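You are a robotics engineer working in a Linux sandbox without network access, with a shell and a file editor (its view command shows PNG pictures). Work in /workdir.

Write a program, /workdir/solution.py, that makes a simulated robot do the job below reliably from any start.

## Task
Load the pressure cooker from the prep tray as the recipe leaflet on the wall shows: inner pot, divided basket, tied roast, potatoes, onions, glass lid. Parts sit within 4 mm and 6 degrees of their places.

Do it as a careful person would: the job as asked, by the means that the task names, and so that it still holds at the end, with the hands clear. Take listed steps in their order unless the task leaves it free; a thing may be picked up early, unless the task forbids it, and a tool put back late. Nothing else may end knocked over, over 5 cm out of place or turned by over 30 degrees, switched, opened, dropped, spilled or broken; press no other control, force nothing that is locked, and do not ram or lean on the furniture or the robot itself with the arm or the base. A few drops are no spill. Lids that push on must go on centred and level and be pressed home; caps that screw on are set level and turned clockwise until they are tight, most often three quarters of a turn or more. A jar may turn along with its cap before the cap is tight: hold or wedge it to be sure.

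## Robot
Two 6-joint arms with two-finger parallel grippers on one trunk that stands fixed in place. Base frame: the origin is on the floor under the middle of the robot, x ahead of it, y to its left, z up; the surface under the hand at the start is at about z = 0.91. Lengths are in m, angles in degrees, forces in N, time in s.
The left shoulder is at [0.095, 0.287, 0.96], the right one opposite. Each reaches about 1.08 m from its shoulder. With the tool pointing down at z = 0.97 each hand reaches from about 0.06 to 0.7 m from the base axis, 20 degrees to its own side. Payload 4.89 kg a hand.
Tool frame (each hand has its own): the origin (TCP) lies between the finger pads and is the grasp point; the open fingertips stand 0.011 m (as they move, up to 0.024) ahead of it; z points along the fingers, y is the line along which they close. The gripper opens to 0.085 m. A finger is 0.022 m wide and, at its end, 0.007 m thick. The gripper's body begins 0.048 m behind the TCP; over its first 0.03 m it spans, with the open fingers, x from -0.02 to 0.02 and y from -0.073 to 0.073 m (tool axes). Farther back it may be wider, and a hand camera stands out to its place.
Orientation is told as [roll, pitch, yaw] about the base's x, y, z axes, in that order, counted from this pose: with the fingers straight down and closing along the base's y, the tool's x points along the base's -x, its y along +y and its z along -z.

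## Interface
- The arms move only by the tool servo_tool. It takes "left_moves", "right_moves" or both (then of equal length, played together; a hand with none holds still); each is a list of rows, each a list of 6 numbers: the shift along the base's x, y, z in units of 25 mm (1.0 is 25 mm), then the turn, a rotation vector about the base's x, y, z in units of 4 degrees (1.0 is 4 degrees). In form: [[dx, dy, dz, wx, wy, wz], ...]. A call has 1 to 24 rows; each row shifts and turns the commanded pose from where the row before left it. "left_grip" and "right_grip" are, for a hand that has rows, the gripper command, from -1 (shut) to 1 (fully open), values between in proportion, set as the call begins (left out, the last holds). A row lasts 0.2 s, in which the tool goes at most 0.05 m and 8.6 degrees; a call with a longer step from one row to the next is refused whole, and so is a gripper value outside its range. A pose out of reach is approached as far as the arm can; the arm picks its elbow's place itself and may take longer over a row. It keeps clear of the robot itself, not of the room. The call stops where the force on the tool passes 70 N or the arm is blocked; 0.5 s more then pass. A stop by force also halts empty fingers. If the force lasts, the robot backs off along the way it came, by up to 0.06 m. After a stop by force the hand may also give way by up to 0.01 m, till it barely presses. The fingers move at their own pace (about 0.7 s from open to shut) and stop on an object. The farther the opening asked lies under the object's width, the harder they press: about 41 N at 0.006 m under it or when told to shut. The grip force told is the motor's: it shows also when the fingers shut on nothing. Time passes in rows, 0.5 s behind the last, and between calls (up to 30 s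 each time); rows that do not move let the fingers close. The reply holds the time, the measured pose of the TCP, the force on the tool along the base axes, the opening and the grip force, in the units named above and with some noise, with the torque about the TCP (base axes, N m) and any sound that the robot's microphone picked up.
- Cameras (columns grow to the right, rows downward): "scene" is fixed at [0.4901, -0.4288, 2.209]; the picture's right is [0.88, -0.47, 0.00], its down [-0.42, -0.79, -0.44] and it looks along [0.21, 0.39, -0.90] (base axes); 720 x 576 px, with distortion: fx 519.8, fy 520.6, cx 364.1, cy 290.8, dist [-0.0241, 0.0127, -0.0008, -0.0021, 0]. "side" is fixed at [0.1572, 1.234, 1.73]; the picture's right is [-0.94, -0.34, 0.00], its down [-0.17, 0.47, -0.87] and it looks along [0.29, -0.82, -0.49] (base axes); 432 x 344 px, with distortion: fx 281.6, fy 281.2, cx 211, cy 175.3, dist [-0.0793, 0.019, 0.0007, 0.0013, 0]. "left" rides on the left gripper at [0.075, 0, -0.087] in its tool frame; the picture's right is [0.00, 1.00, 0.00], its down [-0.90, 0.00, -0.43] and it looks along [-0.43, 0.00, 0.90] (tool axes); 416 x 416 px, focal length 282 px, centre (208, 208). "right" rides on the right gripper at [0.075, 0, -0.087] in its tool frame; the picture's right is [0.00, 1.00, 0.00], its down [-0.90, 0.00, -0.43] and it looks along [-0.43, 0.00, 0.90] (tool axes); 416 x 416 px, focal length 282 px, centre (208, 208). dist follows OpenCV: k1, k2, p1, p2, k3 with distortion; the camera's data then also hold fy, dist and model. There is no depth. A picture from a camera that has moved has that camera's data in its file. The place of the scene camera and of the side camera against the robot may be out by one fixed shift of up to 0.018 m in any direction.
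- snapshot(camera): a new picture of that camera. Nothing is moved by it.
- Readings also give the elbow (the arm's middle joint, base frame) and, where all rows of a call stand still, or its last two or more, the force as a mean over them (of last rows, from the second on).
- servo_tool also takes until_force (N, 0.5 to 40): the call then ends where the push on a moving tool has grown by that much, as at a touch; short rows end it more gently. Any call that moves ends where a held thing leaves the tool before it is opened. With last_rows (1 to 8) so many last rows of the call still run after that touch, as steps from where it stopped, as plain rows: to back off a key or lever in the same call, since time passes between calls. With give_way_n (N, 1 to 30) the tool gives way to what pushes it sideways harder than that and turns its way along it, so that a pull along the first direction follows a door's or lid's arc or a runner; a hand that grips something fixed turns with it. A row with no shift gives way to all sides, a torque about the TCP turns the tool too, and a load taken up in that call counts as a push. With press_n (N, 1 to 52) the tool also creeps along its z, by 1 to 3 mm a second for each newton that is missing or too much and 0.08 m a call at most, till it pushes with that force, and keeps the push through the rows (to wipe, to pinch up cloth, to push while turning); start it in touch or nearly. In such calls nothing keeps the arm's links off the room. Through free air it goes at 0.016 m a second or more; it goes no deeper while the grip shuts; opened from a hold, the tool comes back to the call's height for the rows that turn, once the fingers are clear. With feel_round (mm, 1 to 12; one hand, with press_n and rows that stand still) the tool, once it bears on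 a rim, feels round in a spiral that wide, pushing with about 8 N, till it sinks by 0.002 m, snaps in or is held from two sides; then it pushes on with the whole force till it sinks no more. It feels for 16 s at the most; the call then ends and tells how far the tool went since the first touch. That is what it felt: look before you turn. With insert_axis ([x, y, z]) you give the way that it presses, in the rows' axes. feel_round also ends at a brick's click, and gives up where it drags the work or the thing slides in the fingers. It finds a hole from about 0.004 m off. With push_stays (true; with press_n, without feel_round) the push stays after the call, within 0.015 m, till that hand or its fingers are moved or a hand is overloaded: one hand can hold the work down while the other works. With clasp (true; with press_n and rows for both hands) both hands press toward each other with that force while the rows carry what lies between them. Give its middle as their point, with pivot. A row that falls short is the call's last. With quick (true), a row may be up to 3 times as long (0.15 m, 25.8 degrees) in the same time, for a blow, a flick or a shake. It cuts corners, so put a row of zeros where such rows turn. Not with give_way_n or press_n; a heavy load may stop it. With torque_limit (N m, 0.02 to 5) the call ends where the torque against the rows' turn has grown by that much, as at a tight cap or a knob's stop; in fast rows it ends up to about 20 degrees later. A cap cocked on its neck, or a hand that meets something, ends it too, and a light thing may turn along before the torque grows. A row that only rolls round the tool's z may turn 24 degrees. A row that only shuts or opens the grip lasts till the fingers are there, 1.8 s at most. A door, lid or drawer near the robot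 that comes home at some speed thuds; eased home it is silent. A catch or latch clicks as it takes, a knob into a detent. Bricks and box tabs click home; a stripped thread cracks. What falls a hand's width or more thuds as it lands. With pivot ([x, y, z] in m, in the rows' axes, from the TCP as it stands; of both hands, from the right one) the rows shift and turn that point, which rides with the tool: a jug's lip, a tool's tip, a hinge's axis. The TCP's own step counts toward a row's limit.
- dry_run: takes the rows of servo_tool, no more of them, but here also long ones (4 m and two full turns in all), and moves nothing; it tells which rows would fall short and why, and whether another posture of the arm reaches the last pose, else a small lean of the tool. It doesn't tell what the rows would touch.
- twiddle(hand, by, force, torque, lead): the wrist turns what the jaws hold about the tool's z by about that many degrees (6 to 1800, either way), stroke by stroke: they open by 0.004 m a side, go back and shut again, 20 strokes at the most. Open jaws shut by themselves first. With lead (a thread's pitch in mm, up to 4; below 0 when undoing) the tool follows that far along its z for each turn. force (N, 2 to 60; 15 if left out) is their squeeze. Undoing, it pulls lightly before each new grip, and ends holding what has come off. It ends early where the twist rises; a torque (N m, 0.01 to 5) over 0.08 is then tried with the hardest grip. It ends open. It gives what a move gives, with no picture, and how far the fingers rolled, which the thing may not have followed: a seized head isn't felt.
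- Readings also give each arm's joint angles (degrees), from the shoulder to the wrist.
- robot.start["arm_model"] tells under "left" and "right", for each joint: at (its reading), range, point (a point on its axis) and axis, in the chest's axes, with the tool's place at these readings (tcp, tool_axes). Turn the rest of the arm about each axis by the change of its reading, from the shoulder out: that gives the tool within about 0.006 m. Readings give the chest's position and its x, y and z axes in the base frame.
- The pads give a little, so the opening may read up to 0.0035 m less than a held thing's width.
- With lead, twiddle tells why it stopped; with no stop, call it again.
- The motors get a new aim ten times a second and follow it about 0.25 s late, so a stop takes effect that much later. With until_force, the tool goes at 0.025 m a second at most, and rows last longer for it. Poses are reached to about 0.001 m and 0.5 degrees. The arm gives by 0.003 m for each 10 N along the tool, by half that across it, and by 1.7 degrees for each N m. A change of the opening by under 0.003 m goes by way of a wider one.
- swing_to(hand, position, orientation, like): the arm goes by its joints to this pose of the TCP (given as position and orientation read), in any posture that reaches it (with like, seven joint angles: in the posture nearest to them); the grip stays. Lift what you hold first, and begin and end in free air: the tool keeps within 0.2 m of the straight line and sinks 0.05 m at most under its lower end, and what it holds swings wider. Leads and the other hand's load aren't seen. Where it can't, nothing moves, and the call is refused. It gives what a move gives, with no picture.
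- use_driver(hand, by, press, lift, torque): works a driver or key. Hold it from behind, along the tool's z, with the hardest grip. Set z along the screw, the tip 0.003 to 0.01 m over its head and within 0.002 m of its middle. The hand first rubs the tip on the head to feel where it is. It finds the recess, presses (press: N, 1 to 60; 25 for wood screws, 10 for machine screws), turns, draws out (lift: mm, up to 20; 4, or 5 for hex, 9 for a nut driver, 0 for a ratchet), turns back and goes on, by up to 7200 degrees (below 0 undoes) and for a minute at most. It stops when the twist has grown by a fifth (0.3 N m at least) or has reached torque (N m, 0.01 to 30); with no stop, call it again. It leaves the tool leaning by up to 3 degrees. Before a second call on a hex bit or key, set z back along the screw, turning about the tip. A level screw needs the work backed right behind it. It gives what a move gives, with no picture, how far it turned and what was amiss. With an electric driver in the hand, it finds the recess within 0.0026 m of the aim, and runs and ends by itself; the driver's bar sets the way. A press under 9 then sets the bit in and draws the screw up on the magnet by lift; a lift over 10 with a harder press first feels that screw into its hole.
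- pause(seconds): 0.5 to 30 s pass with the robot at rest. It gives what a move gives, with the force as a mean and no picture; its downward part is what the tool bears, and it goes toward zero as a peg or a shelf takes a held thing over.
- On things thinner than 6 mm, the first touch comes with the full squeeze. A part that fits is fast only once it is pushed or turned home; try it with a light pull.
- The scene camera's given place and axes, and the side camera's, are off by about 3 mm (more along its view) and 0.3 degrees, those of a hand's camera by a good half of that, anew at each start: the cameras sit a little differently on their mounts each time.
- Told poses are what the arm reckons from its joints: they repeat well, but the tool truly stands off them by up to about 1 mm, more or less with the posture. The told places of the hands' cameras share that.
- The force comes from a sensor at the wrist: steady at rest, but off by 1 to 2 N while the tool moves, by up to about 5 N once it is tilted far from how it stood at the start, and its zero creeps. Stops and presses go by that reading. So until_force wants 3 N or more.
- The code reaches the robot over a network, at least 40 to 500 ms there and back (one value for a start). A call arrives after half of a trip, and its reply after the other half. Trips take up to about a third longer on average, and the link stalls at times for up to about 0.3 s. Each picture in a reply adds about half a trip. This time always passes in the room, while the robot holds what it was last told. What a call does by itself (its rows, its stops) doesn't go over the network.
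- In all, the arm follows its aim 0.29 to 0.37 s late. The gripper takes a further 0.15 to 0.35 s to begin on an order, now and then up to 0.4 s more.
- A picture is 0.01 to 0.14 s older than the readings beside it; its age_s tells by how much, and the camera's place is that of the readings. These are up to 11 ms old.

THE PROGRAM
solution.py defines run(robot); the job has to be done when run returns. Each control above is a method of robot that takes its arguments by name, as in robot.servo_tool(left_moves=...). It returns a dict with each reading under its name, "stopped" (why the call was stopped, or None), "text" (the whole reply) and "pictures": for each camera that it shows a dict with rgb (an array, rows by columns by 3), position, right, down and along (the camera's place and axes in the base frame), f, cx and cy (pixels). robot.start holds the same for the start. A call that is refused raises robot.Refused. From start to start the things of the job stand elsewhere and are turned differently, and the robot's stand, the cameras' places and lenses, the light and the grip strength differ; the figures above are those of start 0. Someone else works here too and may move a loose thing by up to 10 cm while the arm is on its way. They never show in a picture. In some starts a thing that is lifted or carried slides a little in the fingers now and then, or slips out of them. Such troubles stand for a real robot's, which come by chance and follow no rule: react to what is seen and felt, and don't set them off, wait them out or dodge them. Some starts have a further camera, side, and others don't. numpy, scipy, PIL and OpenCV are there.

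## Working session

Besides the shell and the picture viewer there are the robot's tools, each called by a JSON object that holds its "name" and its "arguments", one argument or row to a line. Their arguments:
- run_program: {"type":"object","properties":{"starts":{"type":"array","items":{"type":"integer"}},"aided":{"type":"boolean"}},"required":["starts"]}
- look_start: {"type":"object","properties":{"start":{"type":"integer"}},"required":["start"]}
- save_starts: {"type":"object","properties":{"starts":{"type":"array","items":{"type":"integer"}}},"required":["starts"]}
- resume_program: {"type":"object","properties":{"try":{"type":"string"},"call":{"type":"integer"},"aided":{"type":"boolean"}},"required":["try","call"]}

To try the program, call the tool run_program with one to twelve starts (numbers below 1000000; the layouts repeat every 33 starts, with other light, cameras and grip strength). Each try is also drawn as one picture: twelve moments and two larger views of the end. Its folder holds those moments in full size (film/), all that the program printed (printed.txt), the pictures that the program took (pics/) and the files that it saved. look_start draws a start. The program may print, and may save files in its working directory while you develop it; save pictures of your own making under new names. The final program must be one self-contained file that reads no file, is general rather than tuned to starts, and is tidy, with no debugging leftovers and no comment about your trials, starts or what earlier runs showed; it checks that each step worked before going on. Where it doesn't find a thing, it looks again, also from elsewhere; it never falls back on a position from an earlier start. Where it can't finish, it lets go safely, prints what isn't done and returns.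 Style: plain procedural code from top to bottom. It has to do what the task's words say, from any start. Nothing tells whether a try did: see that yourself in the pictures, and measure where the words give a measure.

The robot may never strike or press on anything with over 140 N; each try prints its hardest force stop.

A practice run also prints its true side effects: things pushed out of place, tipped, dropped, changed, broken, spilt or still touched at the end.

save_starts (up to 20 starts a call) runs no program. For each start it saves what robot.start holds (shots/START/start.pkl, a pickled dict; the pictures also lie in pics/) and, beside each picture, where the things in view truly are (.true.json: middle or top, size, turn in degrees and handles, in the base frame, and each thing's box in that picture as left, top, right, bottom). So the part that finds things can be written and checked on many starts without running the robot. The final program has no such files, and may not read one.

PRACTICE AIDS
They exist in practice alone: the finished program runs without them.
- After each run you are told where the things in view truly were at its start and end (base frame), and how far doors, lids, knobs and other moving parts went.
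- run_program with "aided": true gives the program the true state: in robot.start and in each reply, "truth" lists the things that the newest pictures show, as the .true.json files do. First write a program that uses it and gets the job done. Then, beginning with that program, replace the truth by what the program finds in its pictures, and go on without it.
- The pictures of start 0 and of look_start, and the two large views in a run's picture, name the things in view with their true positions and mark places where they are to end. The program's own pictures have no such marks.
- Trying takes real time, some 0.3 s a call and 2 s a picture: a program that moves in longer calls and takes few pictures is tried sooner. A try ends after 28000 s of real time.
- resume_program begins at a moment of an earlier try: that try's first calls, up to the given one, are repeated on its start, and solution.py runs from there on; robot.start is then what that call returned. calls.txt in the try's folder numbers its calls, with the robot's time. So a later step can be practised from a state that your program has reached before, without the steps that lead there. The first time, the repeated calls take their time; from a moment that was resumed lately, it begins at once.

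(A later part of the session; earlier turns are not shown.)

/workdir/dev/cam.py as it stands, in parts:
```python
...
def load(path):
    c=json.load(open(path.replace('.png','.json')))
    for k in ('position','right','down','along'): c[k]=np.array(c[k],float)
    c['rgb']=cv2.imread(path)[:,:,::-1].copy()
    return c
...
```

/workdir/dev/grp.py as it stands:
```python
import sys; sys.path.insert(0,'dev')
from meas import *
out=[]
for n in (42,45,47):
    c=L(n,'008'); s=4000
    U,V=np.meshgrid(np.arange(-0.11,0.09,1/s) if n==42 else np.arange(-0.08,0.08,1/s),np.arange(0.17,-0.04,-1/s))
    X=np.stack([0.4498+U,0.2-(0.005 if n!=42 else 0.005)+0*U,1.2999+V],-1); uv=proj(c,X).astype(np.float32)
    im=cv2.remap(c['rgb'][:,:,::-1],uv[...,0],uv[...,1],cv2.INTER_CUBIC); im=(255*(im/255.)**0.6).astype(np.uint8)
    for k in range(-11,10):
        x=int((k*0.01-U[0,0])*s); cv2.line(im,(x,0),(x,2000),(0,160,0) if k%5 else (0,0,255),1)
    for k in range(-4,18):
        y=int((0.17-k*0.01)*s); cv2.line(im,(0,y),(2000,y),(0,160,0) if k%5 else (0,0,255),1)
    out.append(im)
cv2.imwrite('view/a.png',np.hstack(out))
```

View /workdir/view/a.png

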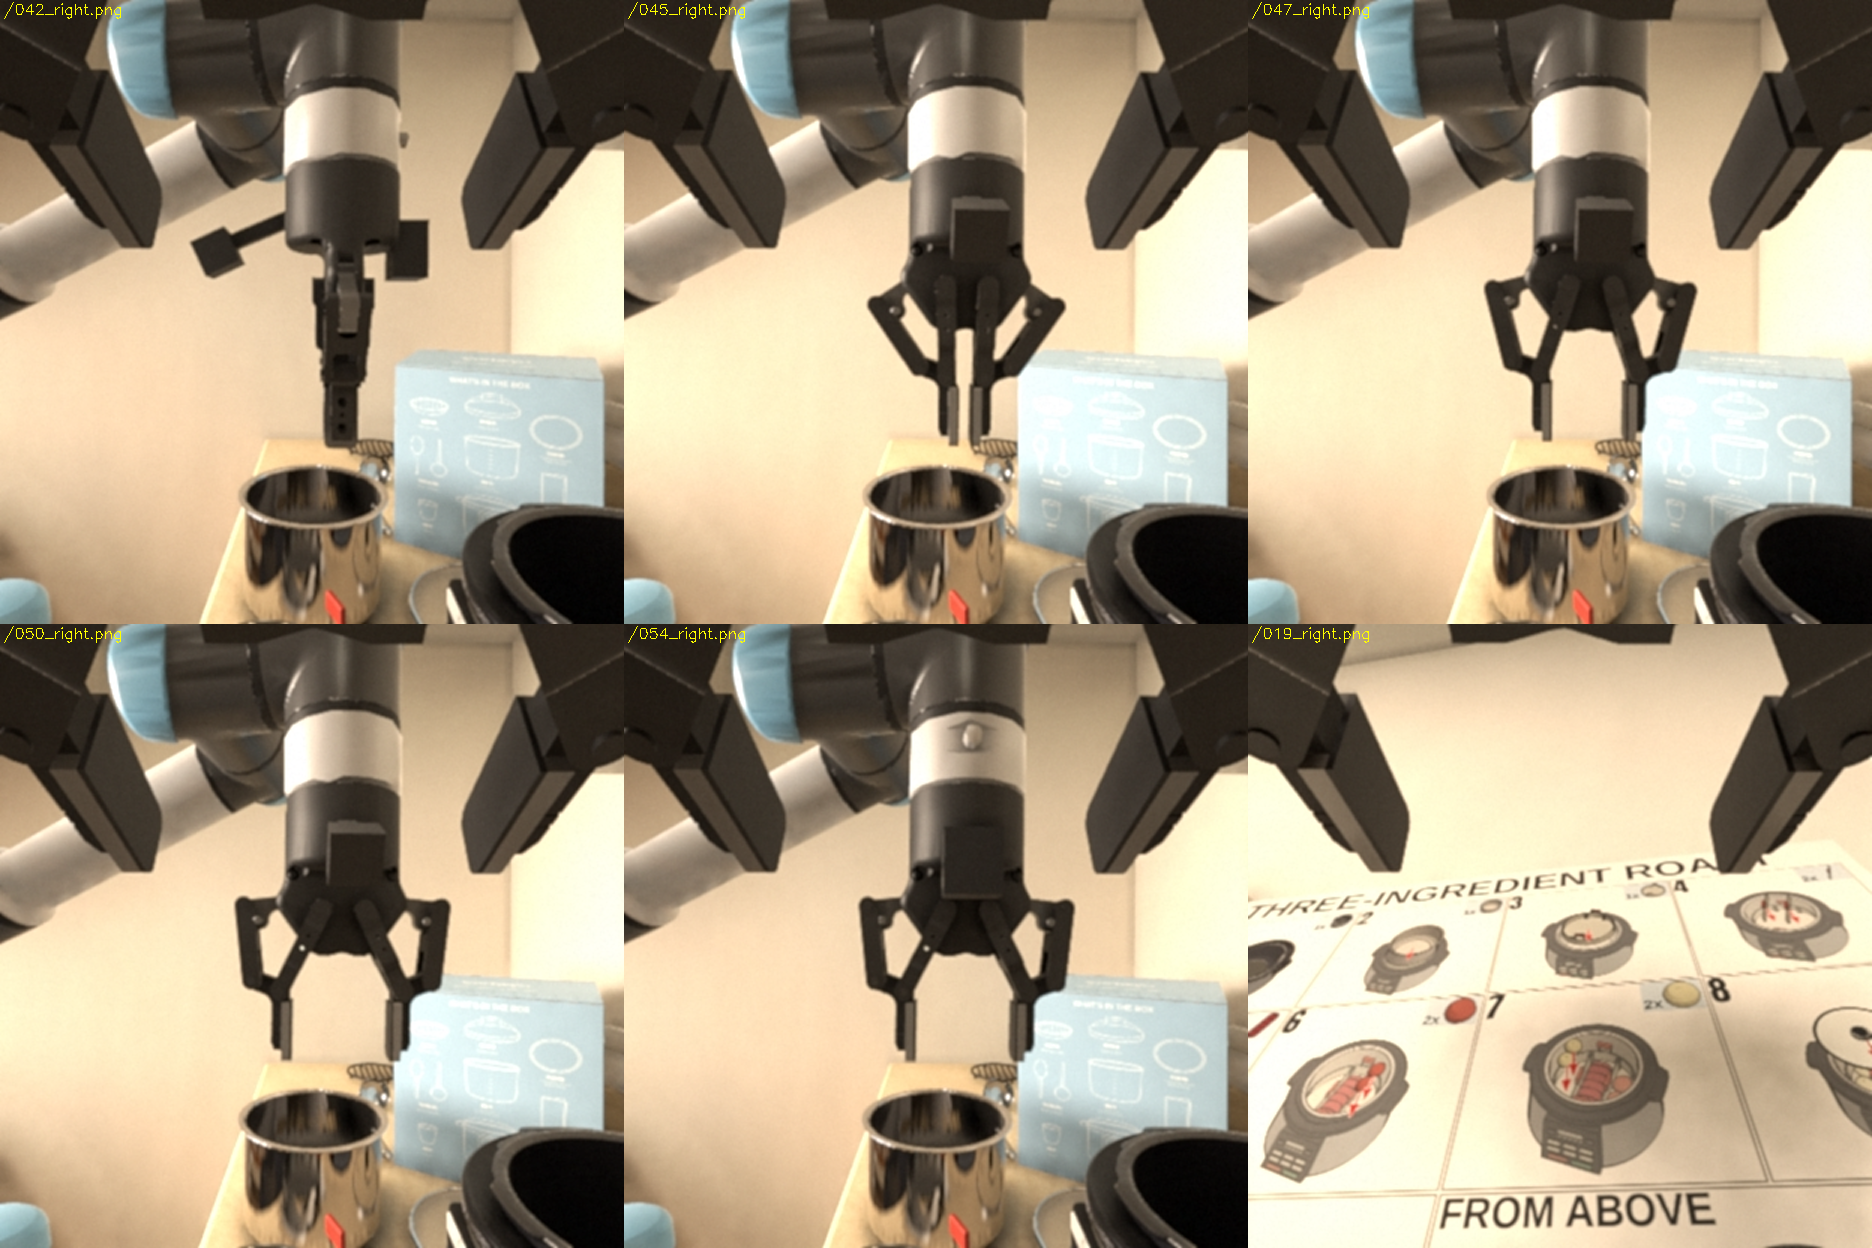

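View /workdir/view/b.png

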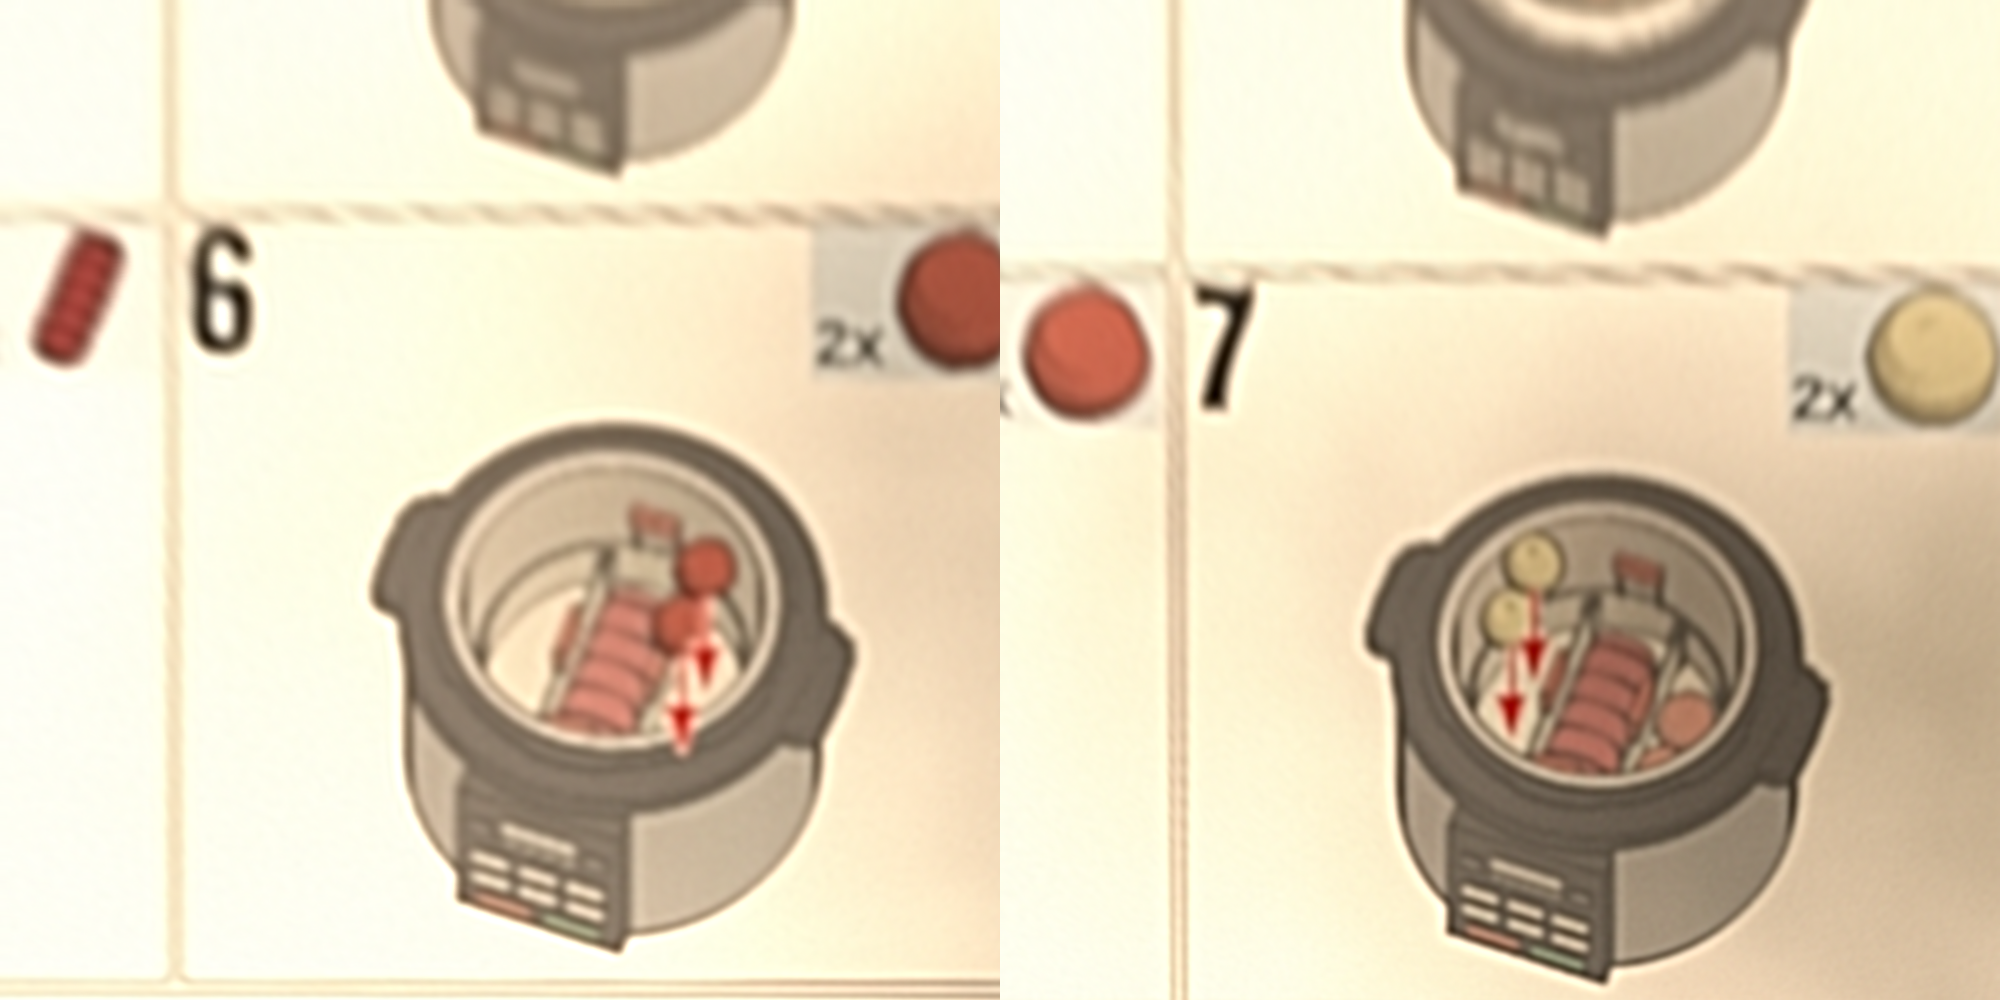

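```bash
cd /workdir; mv dev/grp.py dev/griprect.py 2>/dev/null; rm -rf dev/__pycache__; ls dev runs shots | head -100; cat dev/base.py; cat dev/cam.py; cat dev/kin.py
```

```text
dev:
base.py
cam.py
e1.py
griprect.py
kin.py
leaf.py
leaf2.py
meas.py
mont.py
ov.py

runs:
003_start4
004_start0
005_start0
006_start0
007_start0
008_start10

shots:
0
1
10
11
12
13
14
15
16
17
18
19
2
20
21
22
23
24
25
26
27
28
29
3
30
31
32
4
5
6
7
8
9
import numpy as np, cv2, pickle, json
from scipy.spatial.transform import Rotation as Rot

class S: pass
st=S()
def rpy(r,p,y): return Rot.from_euler('xyz',[r,p,y],degrees=True)
def init(robot):
    st.robot=robot; st.r=robot.start; st.n=0
def pose(h): return np.array(st.r[h+'_position'],float), rpy(*st.r[h+'_orientation'])
def show(h,tag=''):
    r=st.r
    print(tag,h,'t',r['time_s'],'p',r[h+'_position'],'o',r[h+'_orientation'],'F',r[h+'_force'],'T',r[h+'_torque'],'w',r[h+'_gripper_width'],'gf',r[h+'_grip_force'],'j',r[h+'_joint angles'],'stop',r['stopped'], 'pics',list(r.get('pictures',{})))
def move(h,p=None,R=None,v=0.04,w=7.0,grip=None,**kw):
    p0,R0=pose(h)
    p=p0 if p is None else np.array(p,float); R=R0 if R is None else R
    d=p-p0; rv=np.degrees((R*R0.inv()).as_rotvec())
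    n=max(1,int(np.ceil(max(np.linalg.norm(d)/v,np.linalg.norm(rv)/w))))
    row=list(d/n/0.025)+list(rv/n/4)
    while n>0:
        k=min(n,24); n-=k
        a={h+'_moves':[row]*k}
        if grip is not None: a[h+'_grip']=grip
        st.r=st.robot.servo_tool(**a,**kw)
        if st.r['stopped']: print('STOP',st.r['stopped']); break
    return st.r
def snap(c,tag=None):
    r=st.robot.snapshot(camera=c)
    return r['pictures'][c]
def look_from(h,campos,R):
    off=R.apply([-0.075,0,0.087])
    move(h,np.array(campos)-off,R)
def view_pose(T,az,el,d):
    R=rpy(0,-(64.5-el),az); al=R.apply([0.4305,0,-0.9026])
    return np.array(T)-al*d-R.apply([-0.075,0,0.087]),R
def view(h,T,az,el,d):
    p,R=view_pose(T,az,el,d)
    p0,R0=pose(h); a=np.degrees((R*R0.inv()).magnitude())
    if a>100:
        y0=R0.as_euler('xyz',degrees=True)[2]
        move(h,(p+p0)/2+[0,0,0.05],rpy(0,0,(y0+az)/2))
    move(h,p,R); show(h); return snap(h)
def truth(name,cam='scene',k=None):
    r=st.robot.snapshot(camera=cam); t=[x for x in r['truth'] if x['name']==name] if isinstance(r['truth'],list) else [x for x in r['truth']['things'] if x['name']==name]
    for x in t: print('   TRUE',name,x['centre'],'yaw',x.get('yaw'),'tilt',x.get('tilt'),x.get('foot_top_z'))
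    return t
def grip(h,w,n=5):
    st.r=st.robot.servo_tool(**{h+'_moves':[[0]*6]*n,h+'_grip':float(np.clip(w/0.0425-1,-1,1))})
def still(h,n=3):
    st.r=st.robot.servo_tool(**{h+'_moves':[[0]*6]*n})
def brief(h,tag=''):
    r=st.r
    print(tag,'p',r[h+'_position'],'o',r[h+'_orientation'],'F',r[h+'_force'],'T',r[h+'_torque'],'w',r[h+'_gripper_width'],'gf',r[h+'_grip_force'],r['stopped'] or '',r.get('sound',''))
import numpy as np, cv2, json
def load(path):
    c=json.load(open(path.replace('.png','.json')))
    for k in ('position','right','down','along'): c[k]=np.array(c[k],float)
    c['rgb']=cv2.imread(path)[:,:,::-1].copy()
    return c
def K(c): return np.array([[c['f'],0,c['cx']],[0,c.get('fy',c['f']),c['cy']],[0,0,1.]])
def Rm(c): return np.array([c['right'],c['down'],c['along']])
def proj(c,P):
    P=np.asarray(P,float); q=(P-c['position'])@Rm(c).T
    x=q[...,0]/q[...,2]; y=q[...,1]/q[...,2]
    if 'dist' in c:
        k1,k2,p1,p2,k3=c['dist']; r2=x*x+y*y; g=1+k1*r2+k2*r2*r2+k3*r2**3
        x,y=x*g+2*p1*x*y+p2*(r2+2*x*x), y*g+p1*(r2+2*y*y)+2*p2*x*y
    return np.stack([c['f']*x+c['cx'],c.get('fy',c['f'])*y+c['cy']],-1)
def ray(c,uv):
    uv=np.array(uv,float).reshape(-1,1,2)
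    n=cv2.undistortPoints(uv,K(c),np.array(c.get('dist',[0]*5),float)).reshape(-1,2)
    d=np.c_[n,np.ones(len(n))]@Rm(c)
    return d/np.linalg.norm(d,axis=1,keepdims=True)
def onz(c,uv,z):
    d=ray(c,uv); return c['position']+d*((z-c['position'][2])/d[:,2])[:,None]
def tri(obs):
    A=np.zeros((3,3));b=np.zeros(3)
    for c,uv in obs:
        d=ray(c,uv)[0]; M=np.eye(3)-np.outer(d,d); A+=M; b+=M@c['position']
    return np.linalg.solve(A,b)
import numpy as np, pickle
from scipy.spatial.transform import Rotation as Rot
from scipy.optimize import least_squares
D=pickle.load(open('/workdir/shots/0/start.pkl','rb')); M=D['arm_model']; C=np.array([0,0,0.96])
def fk(h,q,pts=False):
    m=M[h]; R=np.eye(3); t=np.zeros(3); P=[]
    for i in range(7):
        a=np.array(m['axis'][i]); p=np.array(m['point'][i])
        P.append(R@p+t+C)
        if not a.any(): continue
        Ri=Rot.from_rotvec(a/np.linalg.norm(a)*np.radians(q[i]-m['at'][i])).as_matrix()
        t=t+R@(p-Ri@p); R=R@Ri
    p=R@np.array(m['tcp'])+t+C; T=R@np.array(m['tool_axes']).T
    if pts: return P+[p]
    return p,T
def ik(h,p,R,q0=None):
    m=M[h]; q0=np.array(m['at'] if q0 is None else q0,float); idx=[0,1,3,4,5,6]
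    T=R.as_matrix()@np.diag([-1,1,-1.])
    lo=np.array(m['range'])[idx,0]; hi=np.array(m['range'])[idx,1]
    def f(x):
        q=q0.copy(); q[idx]=x; a,B=fk(h,q)
        return np.r_[a-p,0.2*Rot.from_matrix(B@T.T).as_rotvec()]
    s=least_squares(f,np.clip(q0[idx],lo+.01,hi-.01),bounds=(lo,hi)); q=q0.copy(); q[idx]=s.x
    return q,np.linalg.norm(s.fun)
def rpy(r,p,y): return Rot.from_euler('xyz',[r,p,y],degrees=True)
```

```bash
cd /workdir; ls shots/0 shots/0/pics; cat shots/0/pics/*scene.true.json | python3 -c "
import json,sys
d=json.load(sys.stdin)
print(type(d))
for t in (d if isinstance(d,list) else d.get('things',d)): print(t)
"; cat dev/meas.py; cat dev/mont.py; cat dev/griprect.py
```

```text
shots/0:
pics
start.pkl

shots/0/pics:
000_left.json
000_left.png
000_left.true.json
000_right.json
000_right.png
000_right.true.json
000_scene.json
000_scene.png
000_scene.true.json
000_side.json
000_side.png
000_side.true.json
<class 'dict'>
{'name': 'inner pot', 'centre': [0.426, 0.654, 0.992], 'size': [0.242, 0.242, 0.165], 'yaw': -82.0, 'tilt': 0, 'foot_top_z': [0.91, 1.075], 'box': [108, 141, 207, 237]}
{'name': 'roasting basket', 'centre': [0.394, 0.347, 0.979], 'size': [0.196, 0.196, 0.13], 'yaw': 97.0, 'tilt': 0, 'foot_top_z': [0.914, 1.044], 'box': [147, 248, 232, 324]}
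{'name': 'basket divider', 'centre': [0.404, 0.161, 0.955], 'size': [0.008, 0.169, 0.082], 'yaw': -90.0, 'tilt': 0, 'foot_top_z': [0.914, 0.996], 'box': [189, 324, 254, 361]}
{'name': 'basket divider', 'centre': [0.404, 0.116, 0.955], 'size': [0.008, 0.169, 0.082], 'yaw': -90.0, 'tilt': 0, 'foot_top_z': [0.914, 0.996], 'box': [195, 338, 261, 375]}
{'name': 'tied roast', 'centre': [0.403, 0.043, 0.942], 'size': [0.135, 0.059, 0.056], 'yaw': 2.0, 'tilt': 0, 'foot_top_z': [0.914, 0.97], 'box': [212, 361, 266, 402]}
{'name': 'red potato', 'centre': [0.358, -0.041, 0.935], 'size': [0.046, 0.046, 0.042], 'yaw': -90.0, 'tilt': 0, 'foot_top_z': [0.914, 0.956], 'box': [227, 411, 246, 430]}
{'name': 'white onion', 'centre': [0.448, -0.042, 0.936], 'size': [0.046, 0.046, 0.045], 'yaw': -90.0, 'tilt': 0, 'foot_top_z': [0.914, 0.959], 'box': [261, 394, 280, 412]}
{'name': 'red potato', 'centre': [0.358, -0.109, 0.935], 'size': [0.046, 0.046, 0.042], 'yaw': -40.0, 'tilt': 0, 'foot_top_z': [0.914, 0.956], 'box': [238, 435, 256, 448]}
{'name': 'white onion', 'centre': [0.434, -0.257, 0.932], 'size': [0.046, 0.046, 0.045], 'yaw': -104.0, 'tilt': 0, 'foot_top_z': [0.91, 0.955], 'box': [294, 476, 312, 497]}
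{'name': 'glass lid', 'centre': [0.704, 0.606, 0.935], 'size': [0.244, 0.244, 0.049], 'yaw': -90.0, 'tilt': 0, 'foot_top_z': [0.91, 0.959], 'handles': [[0.704, 0.606, 0.954]], 'box': [222, 153, 287, 210]}
{'name': 'minus key', 'centre': [0.56, 0.359, 1.068], 'handles': [[0.558, 0.36, 1.068]], 'moves': 'slides', 'axis': [1.0, -0.03, 0.0], 'now': -0.0, 'shut_open': [0.0, 0.002]}
{'name': 'plus key', 'centre': [0.557, 0.272, 1.068], 'handles': [[0.555, 0.272, 1.068]], 'moves': 'slides', 'axis': [1.0, -0.03, 0.0], 'now': -0.0, 'shut_open': [0.0, 0.002]}
{'name': 'rice key', 'centre': [0.56, 0.351, 1.022], 'handles': [[0.558, 0.352, 1.022]], 'moves': 'slides', 'axis': [1.0, -0.03, 0.0], 'now': -0.0, 'shut_open': [0.0, 0.002]}
{'name': 'meat key', 'centre': [0.558, 0.316, 1.022], 'handles': [[0.556, 0.316, 1.022]], 'moves': 'slides', 'axis': [1.0, -0.03, 0.0], 'now': -0.0, 'shut_open': [0.0, 0.002]}
{'name': 'steam key', 'centre': [0.557, 0.28, 1.022], 'handles': [[0.555, 0.28, 1.022]], 'moves': 'slides', 'axis': [1.0, -0.03, 0.0], 'now': -0.0, 'shut_open': [0.0, 0.002]}
{'name': 'sear key', 'centre': [0.56, 0.351, 0.993], 'handles': [[0.558, 0.352, 0.993]], 'moves': 'slides', 'axis': [1.0, -0.03, 0.0], 'now': -0.0, 'shut_open': [0.0, 0.002]}
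import sys,glob; sys.path.insert(0,'dev')
from cam import *
from scipy.optimize import least_squares
np.set_printoptions(precision=4,suppress=True)
L=lambda n,r='006':load(glob.glob(f'runs/{r}_*/pics/{n:03d}_*.png')[0])
def circ(c,r,z,n=180):
    a=np.linspace(0,2*np.pi,n,endpoint=False); return np.c_[c[0]+r*np.cos(a),c[1]+r*np.sin(a),np.full(n,z)]
def fitc(obs,x0,sign=0,it=(6,3,2)):
    x=np.array(x0,float)
    for w in it:
        data=[]
        for c in obs:
            g=cv2.GaussianBlur(np.sqrt(c['rgb'].astype(np.float32)),(0,0),0.7)
            P=circ(x,x[2],x[3]); uv=proj(c,P); t=np.roll(uv,-1,0)-np.roll(uv,1,0); n=np.c_[t[:,1],-t[:,0]]; n/=np.linalg.norm(n,axis=1)[:,None]
            n*=np.sign(np.sum(n*(proj(c,circ(x,x[2]*1.01,x[3]))-uv)))
            s=np.arange(-w,w+.01,.25); Q=(uv[:,None]+n[:,None]*s[:,None]).astype(np.float32)
            pr=cv2.remap(g,Q[...,0],Q[...,1],cv2.INTER_CUBIC); d=np.gradient(pr,axis=1)
            d=np.linalg.norm(d,axis=2) if sign==0 else sign*d.sum(2)
            k=d.argmax(1); ok=(uv>5).all(1)&(uv<410).all(1)&(k>0)&(k<len(s)-1)
            data.append((c,ok,uv+n*s[k][:,None],n))
        f=lambda x:np.concatenate([((proj(c,circ(x,x[2],x[3]))-q)*n).sum(1)[ok] for c,ok,q,n in data])
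        r=least_squares(f,x,loss='cauchy',f_scale=0.4,x_scale=0.001); x=r.x
    return x,np.median(abs(r.fun))
if __name__=='__main__':
    print('cooker inner',fitc([L(37),L(40),L(42),L(28,'004')],[0.715,0.31,0.119,1.152],1))
    print('cooker outer',fitc([L(40),L(28,'004')],[0.715,0.31,0.155,1.135],1))
    print('plate',fitc([L(37),L(40),L(28,'004')],[0.715,0.31,0.088,0.99],-1))
    print('pot outer',fitc([L(46),L(49),L(51),L(35,'004')],[0.426,0.654,0.121,1.074]))
    print('pot inner',fitc([L(49),L(51),L(35,'004')],[0.426,0.654,0.108,1.07],1))
    print('basket outer',fitc([L(3),L(6),L(22,'004')],[0.394,0.347,0.098,0.977]))
    print('basket floor',fitc([L(3),L(6),L(22,'004')],[0.394,0.347,0.094,0.918],-1))
    print('lid',fitc([L(54),L(56),L(32,'004')],[0.704,0.606,0.122,0.917]))
    f=lambda u,v:((u%915+.5)/2.2-.5,(v%915+.5)/2.2-.5)
    def B(P):
        a=np.radians(7); d=P-[0.394,0.347,0.914]; return np.array([d[0]*np.cos(a)+d[1]*np.sin(a),-d[0]*np.sin(a)+d[1]*np.cos(a),d[2]])
    print('grip far top centre',B(tri([(L(3),f(455,805)),(L(6),f(1371,571)),(L(8),f(457,1531))])))
    print('grip far low inner',B(tri([(L(3),f(455,755)),(L(6),f(1371,525)),(L(8),f(457,1463))])))
    print('guide1 tops',B(tri([(L(3),f(353,662)),(L(6),f(1256,455)),(L(8),f(329,1320))])),B(tri([(L(3),f(378,662)),(L(6),f(1281,455)),(L(8),f(359,1318))])))
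    print('guide2 tops',B(tri([(L(3),f(532,660)),(L(6),f(1465,455)),(L(8),f(551,1319))])),B(tri([(L(3),f(557,660)),(L(6),f(1492,455)),(L(8),f(581,1319))])))
    print('div corner',tri([(L(23),f(202,501)),(L(28),f(456,1077)),(L(26),f(1105,339))]),tri([(L(23),f(706,499)),(L(28),f(453,1634)),(L(26),f(1553,607))]))
    c=L(23)
    for n,uv in dict(tabtl=(390,575),tabtr=(518,575),tabbl=(395,491),tabbr=(512,491),bl=(252,398),bl2=(238,412),clip=(320,424),br=(660,398),br2=(674,410)).items():
        d=ray(c,f(*uv))[0]; print(n,c['position']+d*(0.162-c['position'][1])/d[1]-[0.404,0.161,0.914])
import sys, cv2, numpy as np
# mont.py out scale cols files...   (suffix :r rotates by 180)
out,sc,cols=sys.argv[1],float(sys.argv[2]),int(sys.argv[3])
ims=[]
for f in sys.argv[4:]:
    r=f.endswith(':r'); f=f[:-2] if r else f
    im=cv2.imread(f)
    if r: im=im[::-1,::-1]
    im=cv2.resize(im,None,fx=sc,fy=sc,interpolation=cv2.INTER_CUBIC if sc>1 else cv2.INTER_AREA)
    cv2.putText(im,'/'.join(f.split('/')[-3:]).replace('pics/','')[-34:],(3,14),0,0.5,(0,255,255),1)
    ims.append(im)
H=max(i.shape[0] for i in ims); W=max(i.shape[1] for i in ims)
ims=[np.pad(i,((0,H-i.shape[0]),(0,W-i.shape[1]),(0,0))) for i in ims]
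while len(ims)%cols: ims.append(ims[0]*0)
cv2.imwrite(out,np.vstack([np.hstack(ims[i:i+cols]) for i in range(0,len(ims),cols)]))
import sys; sys.path.insert(0,'dev')
from meas import *
out=[]
for n in (42,45,47):
    c=L(n,'008'); s=4000
    U,V=np.meshgrid(np.arange(-0.11,0.09,1/s) if n==42 else np.arange(-0.08,0.08,1/s),np.arange(0.17,-0.04,-1/s))
    X=np.stack([0.4498+U,0.2-(0.005 if n!=42 else 0.005)+0*U,1.2999+V],-1); uv=proj(c,X).astype(np.float32)
    im=cv2.remap(c['rgb'][:,:,::-1],uv[...,0],uv[...,1],cv2.INTER_CUBIC); im=(255*(im/255.)**0.6).astype(np.uint8)
    for k in range(-11,10):
        x=int((k*0.01-U[0,0])*s); cv2.line(im,(x,0),(x,2000),(0,160,0) if k%5 else (0,0,255),1)
    for k in range(-4,18):
        y=int((0.17-k*0.01)*s); cv2.line(im,(0,y),(2000,y),(0,160,0) if k%5 else (0,0,255),1)
    out.append(im)
cv2.imwrite('view/a.png',np.hstack(out))
```

```bash
cd /workdir; python3 dev/griprect.py; ls view; ls runs/006_start0 runs/006_start0/pics | head -60
```

```text
a.png
b.png
c.png
d.png
e.png
m0.png
m1.png
m2.png
p6.png
p7.png
runs/006_start0:
calls.txt
film
film.png
pics
printed.txt
solution.py

runs/006_start0/pics:
000_left.json
000_left.png
000_right.json
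000_right.png
000_scene.json
000_scene.png
000_side.json
000_side.png
003_left.json
003_left.png
006_left.json
006_left.png
008_left.json
008_left.png
011_left.json
011_left.png
013_left.json
013_left.png
016_left.json
016_left.png
018_left.json
018_left.png
021_left.json
021_left.png
023_left.json
023_left.png
026_left.json
026_left.png
028_left.json
028_left.png
031_left.json
031_left.png
035_left.json
035_left.png
037_left.json
037_left.png
040_left.json
040_left.png
042_left.json
042_left.png
046_left.json
046_left.png
049_left.json
049_left.png
051_left.json
051_left.png
054_left.json
054_left.png
056_left.json
056_left.png
```

View /workdir/start0/pics/000_scene.png

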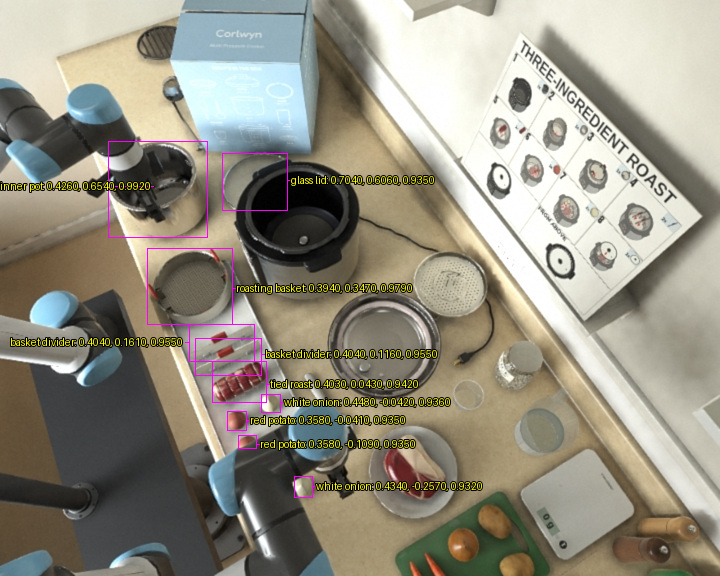

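View /workdir/view/a.png

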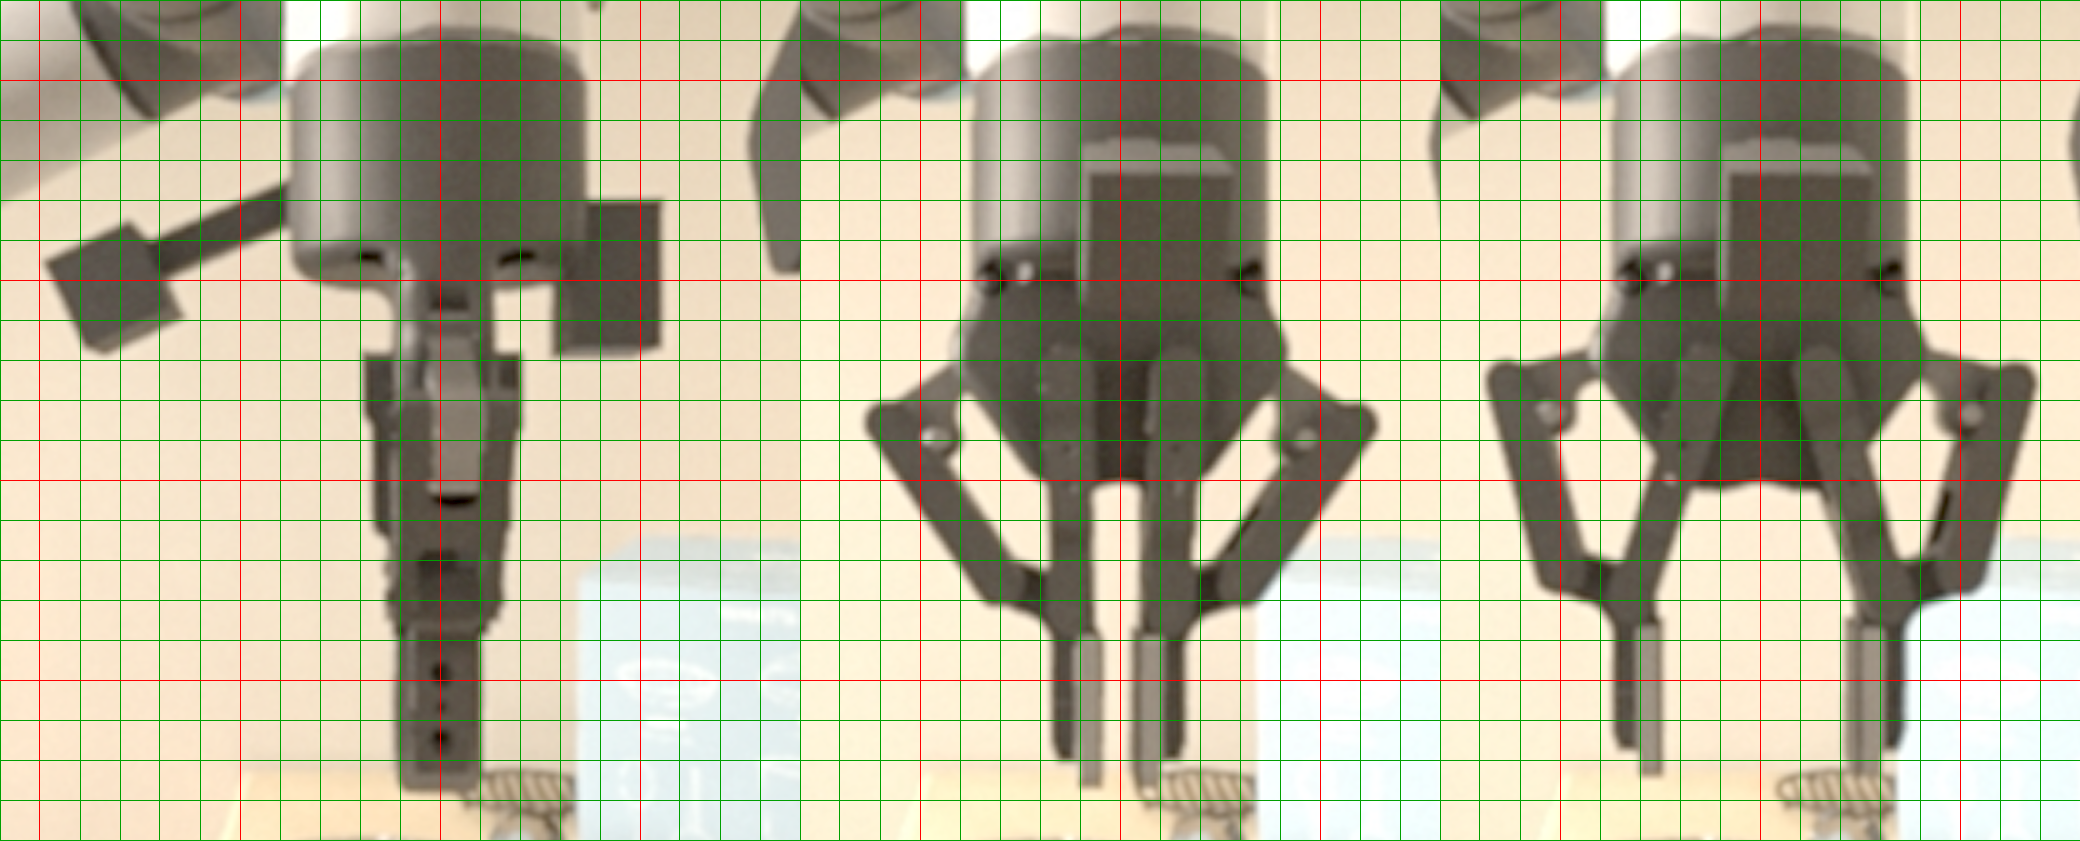

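```bash
cd /workdir; ls runs/005_start0/pics runs/008_start10/pics | grep png | tr '\n' ' '; cat dev/leaf2.py; cat runs/005_start0/printed.txt | cut -c1-200 | head -30
```

```text
000_left.png 000_right.png 000_scene.png 000_side.png 004_right.png 006_right.png 008_right.png 011_right.png 013_right.png 015_right.png 018_right.png 020_right.png 022_right.png 025_right.png 027_right.png 030_right.png 032_right.png 034_right.png 037_right.png 039_right.png 042_right.png 044_right.png 050_left.png 052_left.png 054_left.png 000_left.png 000_right.png 000_scene.png 000_side.png 004_right.png 006_right.png 008_right.png 010_right.png 012_right.png 015_right.png 017_right.png 019_right.png 022_right.png 024_right.png 026_right.png 028_right.png 030_right.png 033_right.png 042_right.png 045_right.png 047_right.png 050_right.png 054_right.png import sys,glob; sys.path.insert(0,'dev')
from cam import *
fs=sorted(f for f in glob.glob('runs/008_start10/pics/*.png') if '000_' not in f)[:14]
cs=[load(f) for f in fs]
# plane from the two groups
up=np.array([0.225,0,0.974]); rt=np.array([0,-1,0.])
def rect(c,P,up,half=0.05,n=1000):
    u=np.linspace(-half,half,n); U,V=np.meshgrid(u,u)
    X=np.array(P)+U[...,None]*rt-V[...,None]*up
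    uv=proj(c,X).astype(np.float32)
    return cv2.remap(c['rgb'][:,:,::-1],uv[...,0],uv[...,1],cv2.INTER_LANCZOS4)
def stack(idx,P):
    ims=[rect(cs[i],P,up).astype(np.float32) for i in idx]; out=ims[0].copy()
    g=lambda a:cv2.GaussianBlur(a.mean(2),(0,0),3)
    for im in ims[1:]:
        W=np.eye(3,dtype=np.float32)
        _,W=cv2.findTransformECC(g(ims[0]),g(im),W,cv2.MOTION_HOMOGRAPHY)
        out+=cv2.warpPerspective(im,W,(1000,1000),flags=cv2.INTER_CUBIC|cv2.WARP_INVERSE_MAP,borderMode=cv2.BORDER_REPLICATE)
    out/=len(ims); out=out+2*(out-cv2.GaussianBlur(out,(0,0),5))
    return np.clip(out,0,255).astype(np.uint8)
a=[stack(range(7),(1.038,-0.094,1.48)),stack(range(7,14),(1.038,-0.192,1.48))]
cv2.imwrite('view/p6.png',a[0]);cv2.imwrite('view/p7.png',a[1])
cv2.imwrite('view/b.png',np.hstack(a))
 right t 10.6 p [0.9049, -0.0725, 1.4872] o [-0.3, -79.9, 15.5] F [-0.7, -0.3, 0.5] T [0.1, -0.02, 0.14] w 0.0851 gf 0.2 j [13.4, 42.8, 0.0, 23.2, 145.9, 88.3, -0.4] stop None pics []
 right t 17.1 p [0.9385, -0.162, 1.4923] o [1.9, -80.1, 13.2] F [-1.0, -1.0, 0.1] T [0.12, -0.09, 0.23] w 0.0851 gf 0.1 j [5.4, 43.3, 0.0, 21.6, 144.9, 80.4, -1.4] stop None pics []
 right t 23.6 p [0.9499, -0.2338, 1.496] o [1.1, -80.3, -0.9] F [-0.5, 0.1, -0.3] T [0.09, -0.16, 0.12] w 0.0851 gf 0.1 j [4.5, 43.9, 0.0, 20.1, 144.2, 94.1, 0.9] stop None pics []
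 right t 32.1 p [0.8852, -0.2341, 1.5704] o [0.0, -79.9, 0.2] F [0.1, -0.4, 0.5] T [0.12, -0.01, 0.18] w 0.0851 gf 0.0 j [4.9, 36.8, 0.0, 20.1, 136.8, 94.6, 0.8] stop None pics []
 right t 39.0 p [0.8772, -0.1831, 1.5675] o [0.6, -80.1, 14.4] F [-0.8, -1.5, 0.1] T [0.14, -0.09, 0.3] w 0.0851 gf 0.2 j [4.0, 35.2, 0.0, 23.6, 138.7, 79.1, -1.8] stop None pics []
 right t 46.3 p [0.95, -0.1847, 1.4244] o [0.9, -70.0, -1.2] F [-1.1, -0.7, 0.3] T [0.12, -0.11, 0.2] w 0.0851 gf 0.0 j [8.7, 43.3, 0.0, 25.2, 138.3, 98.3, 3.4] stop None pics []
```

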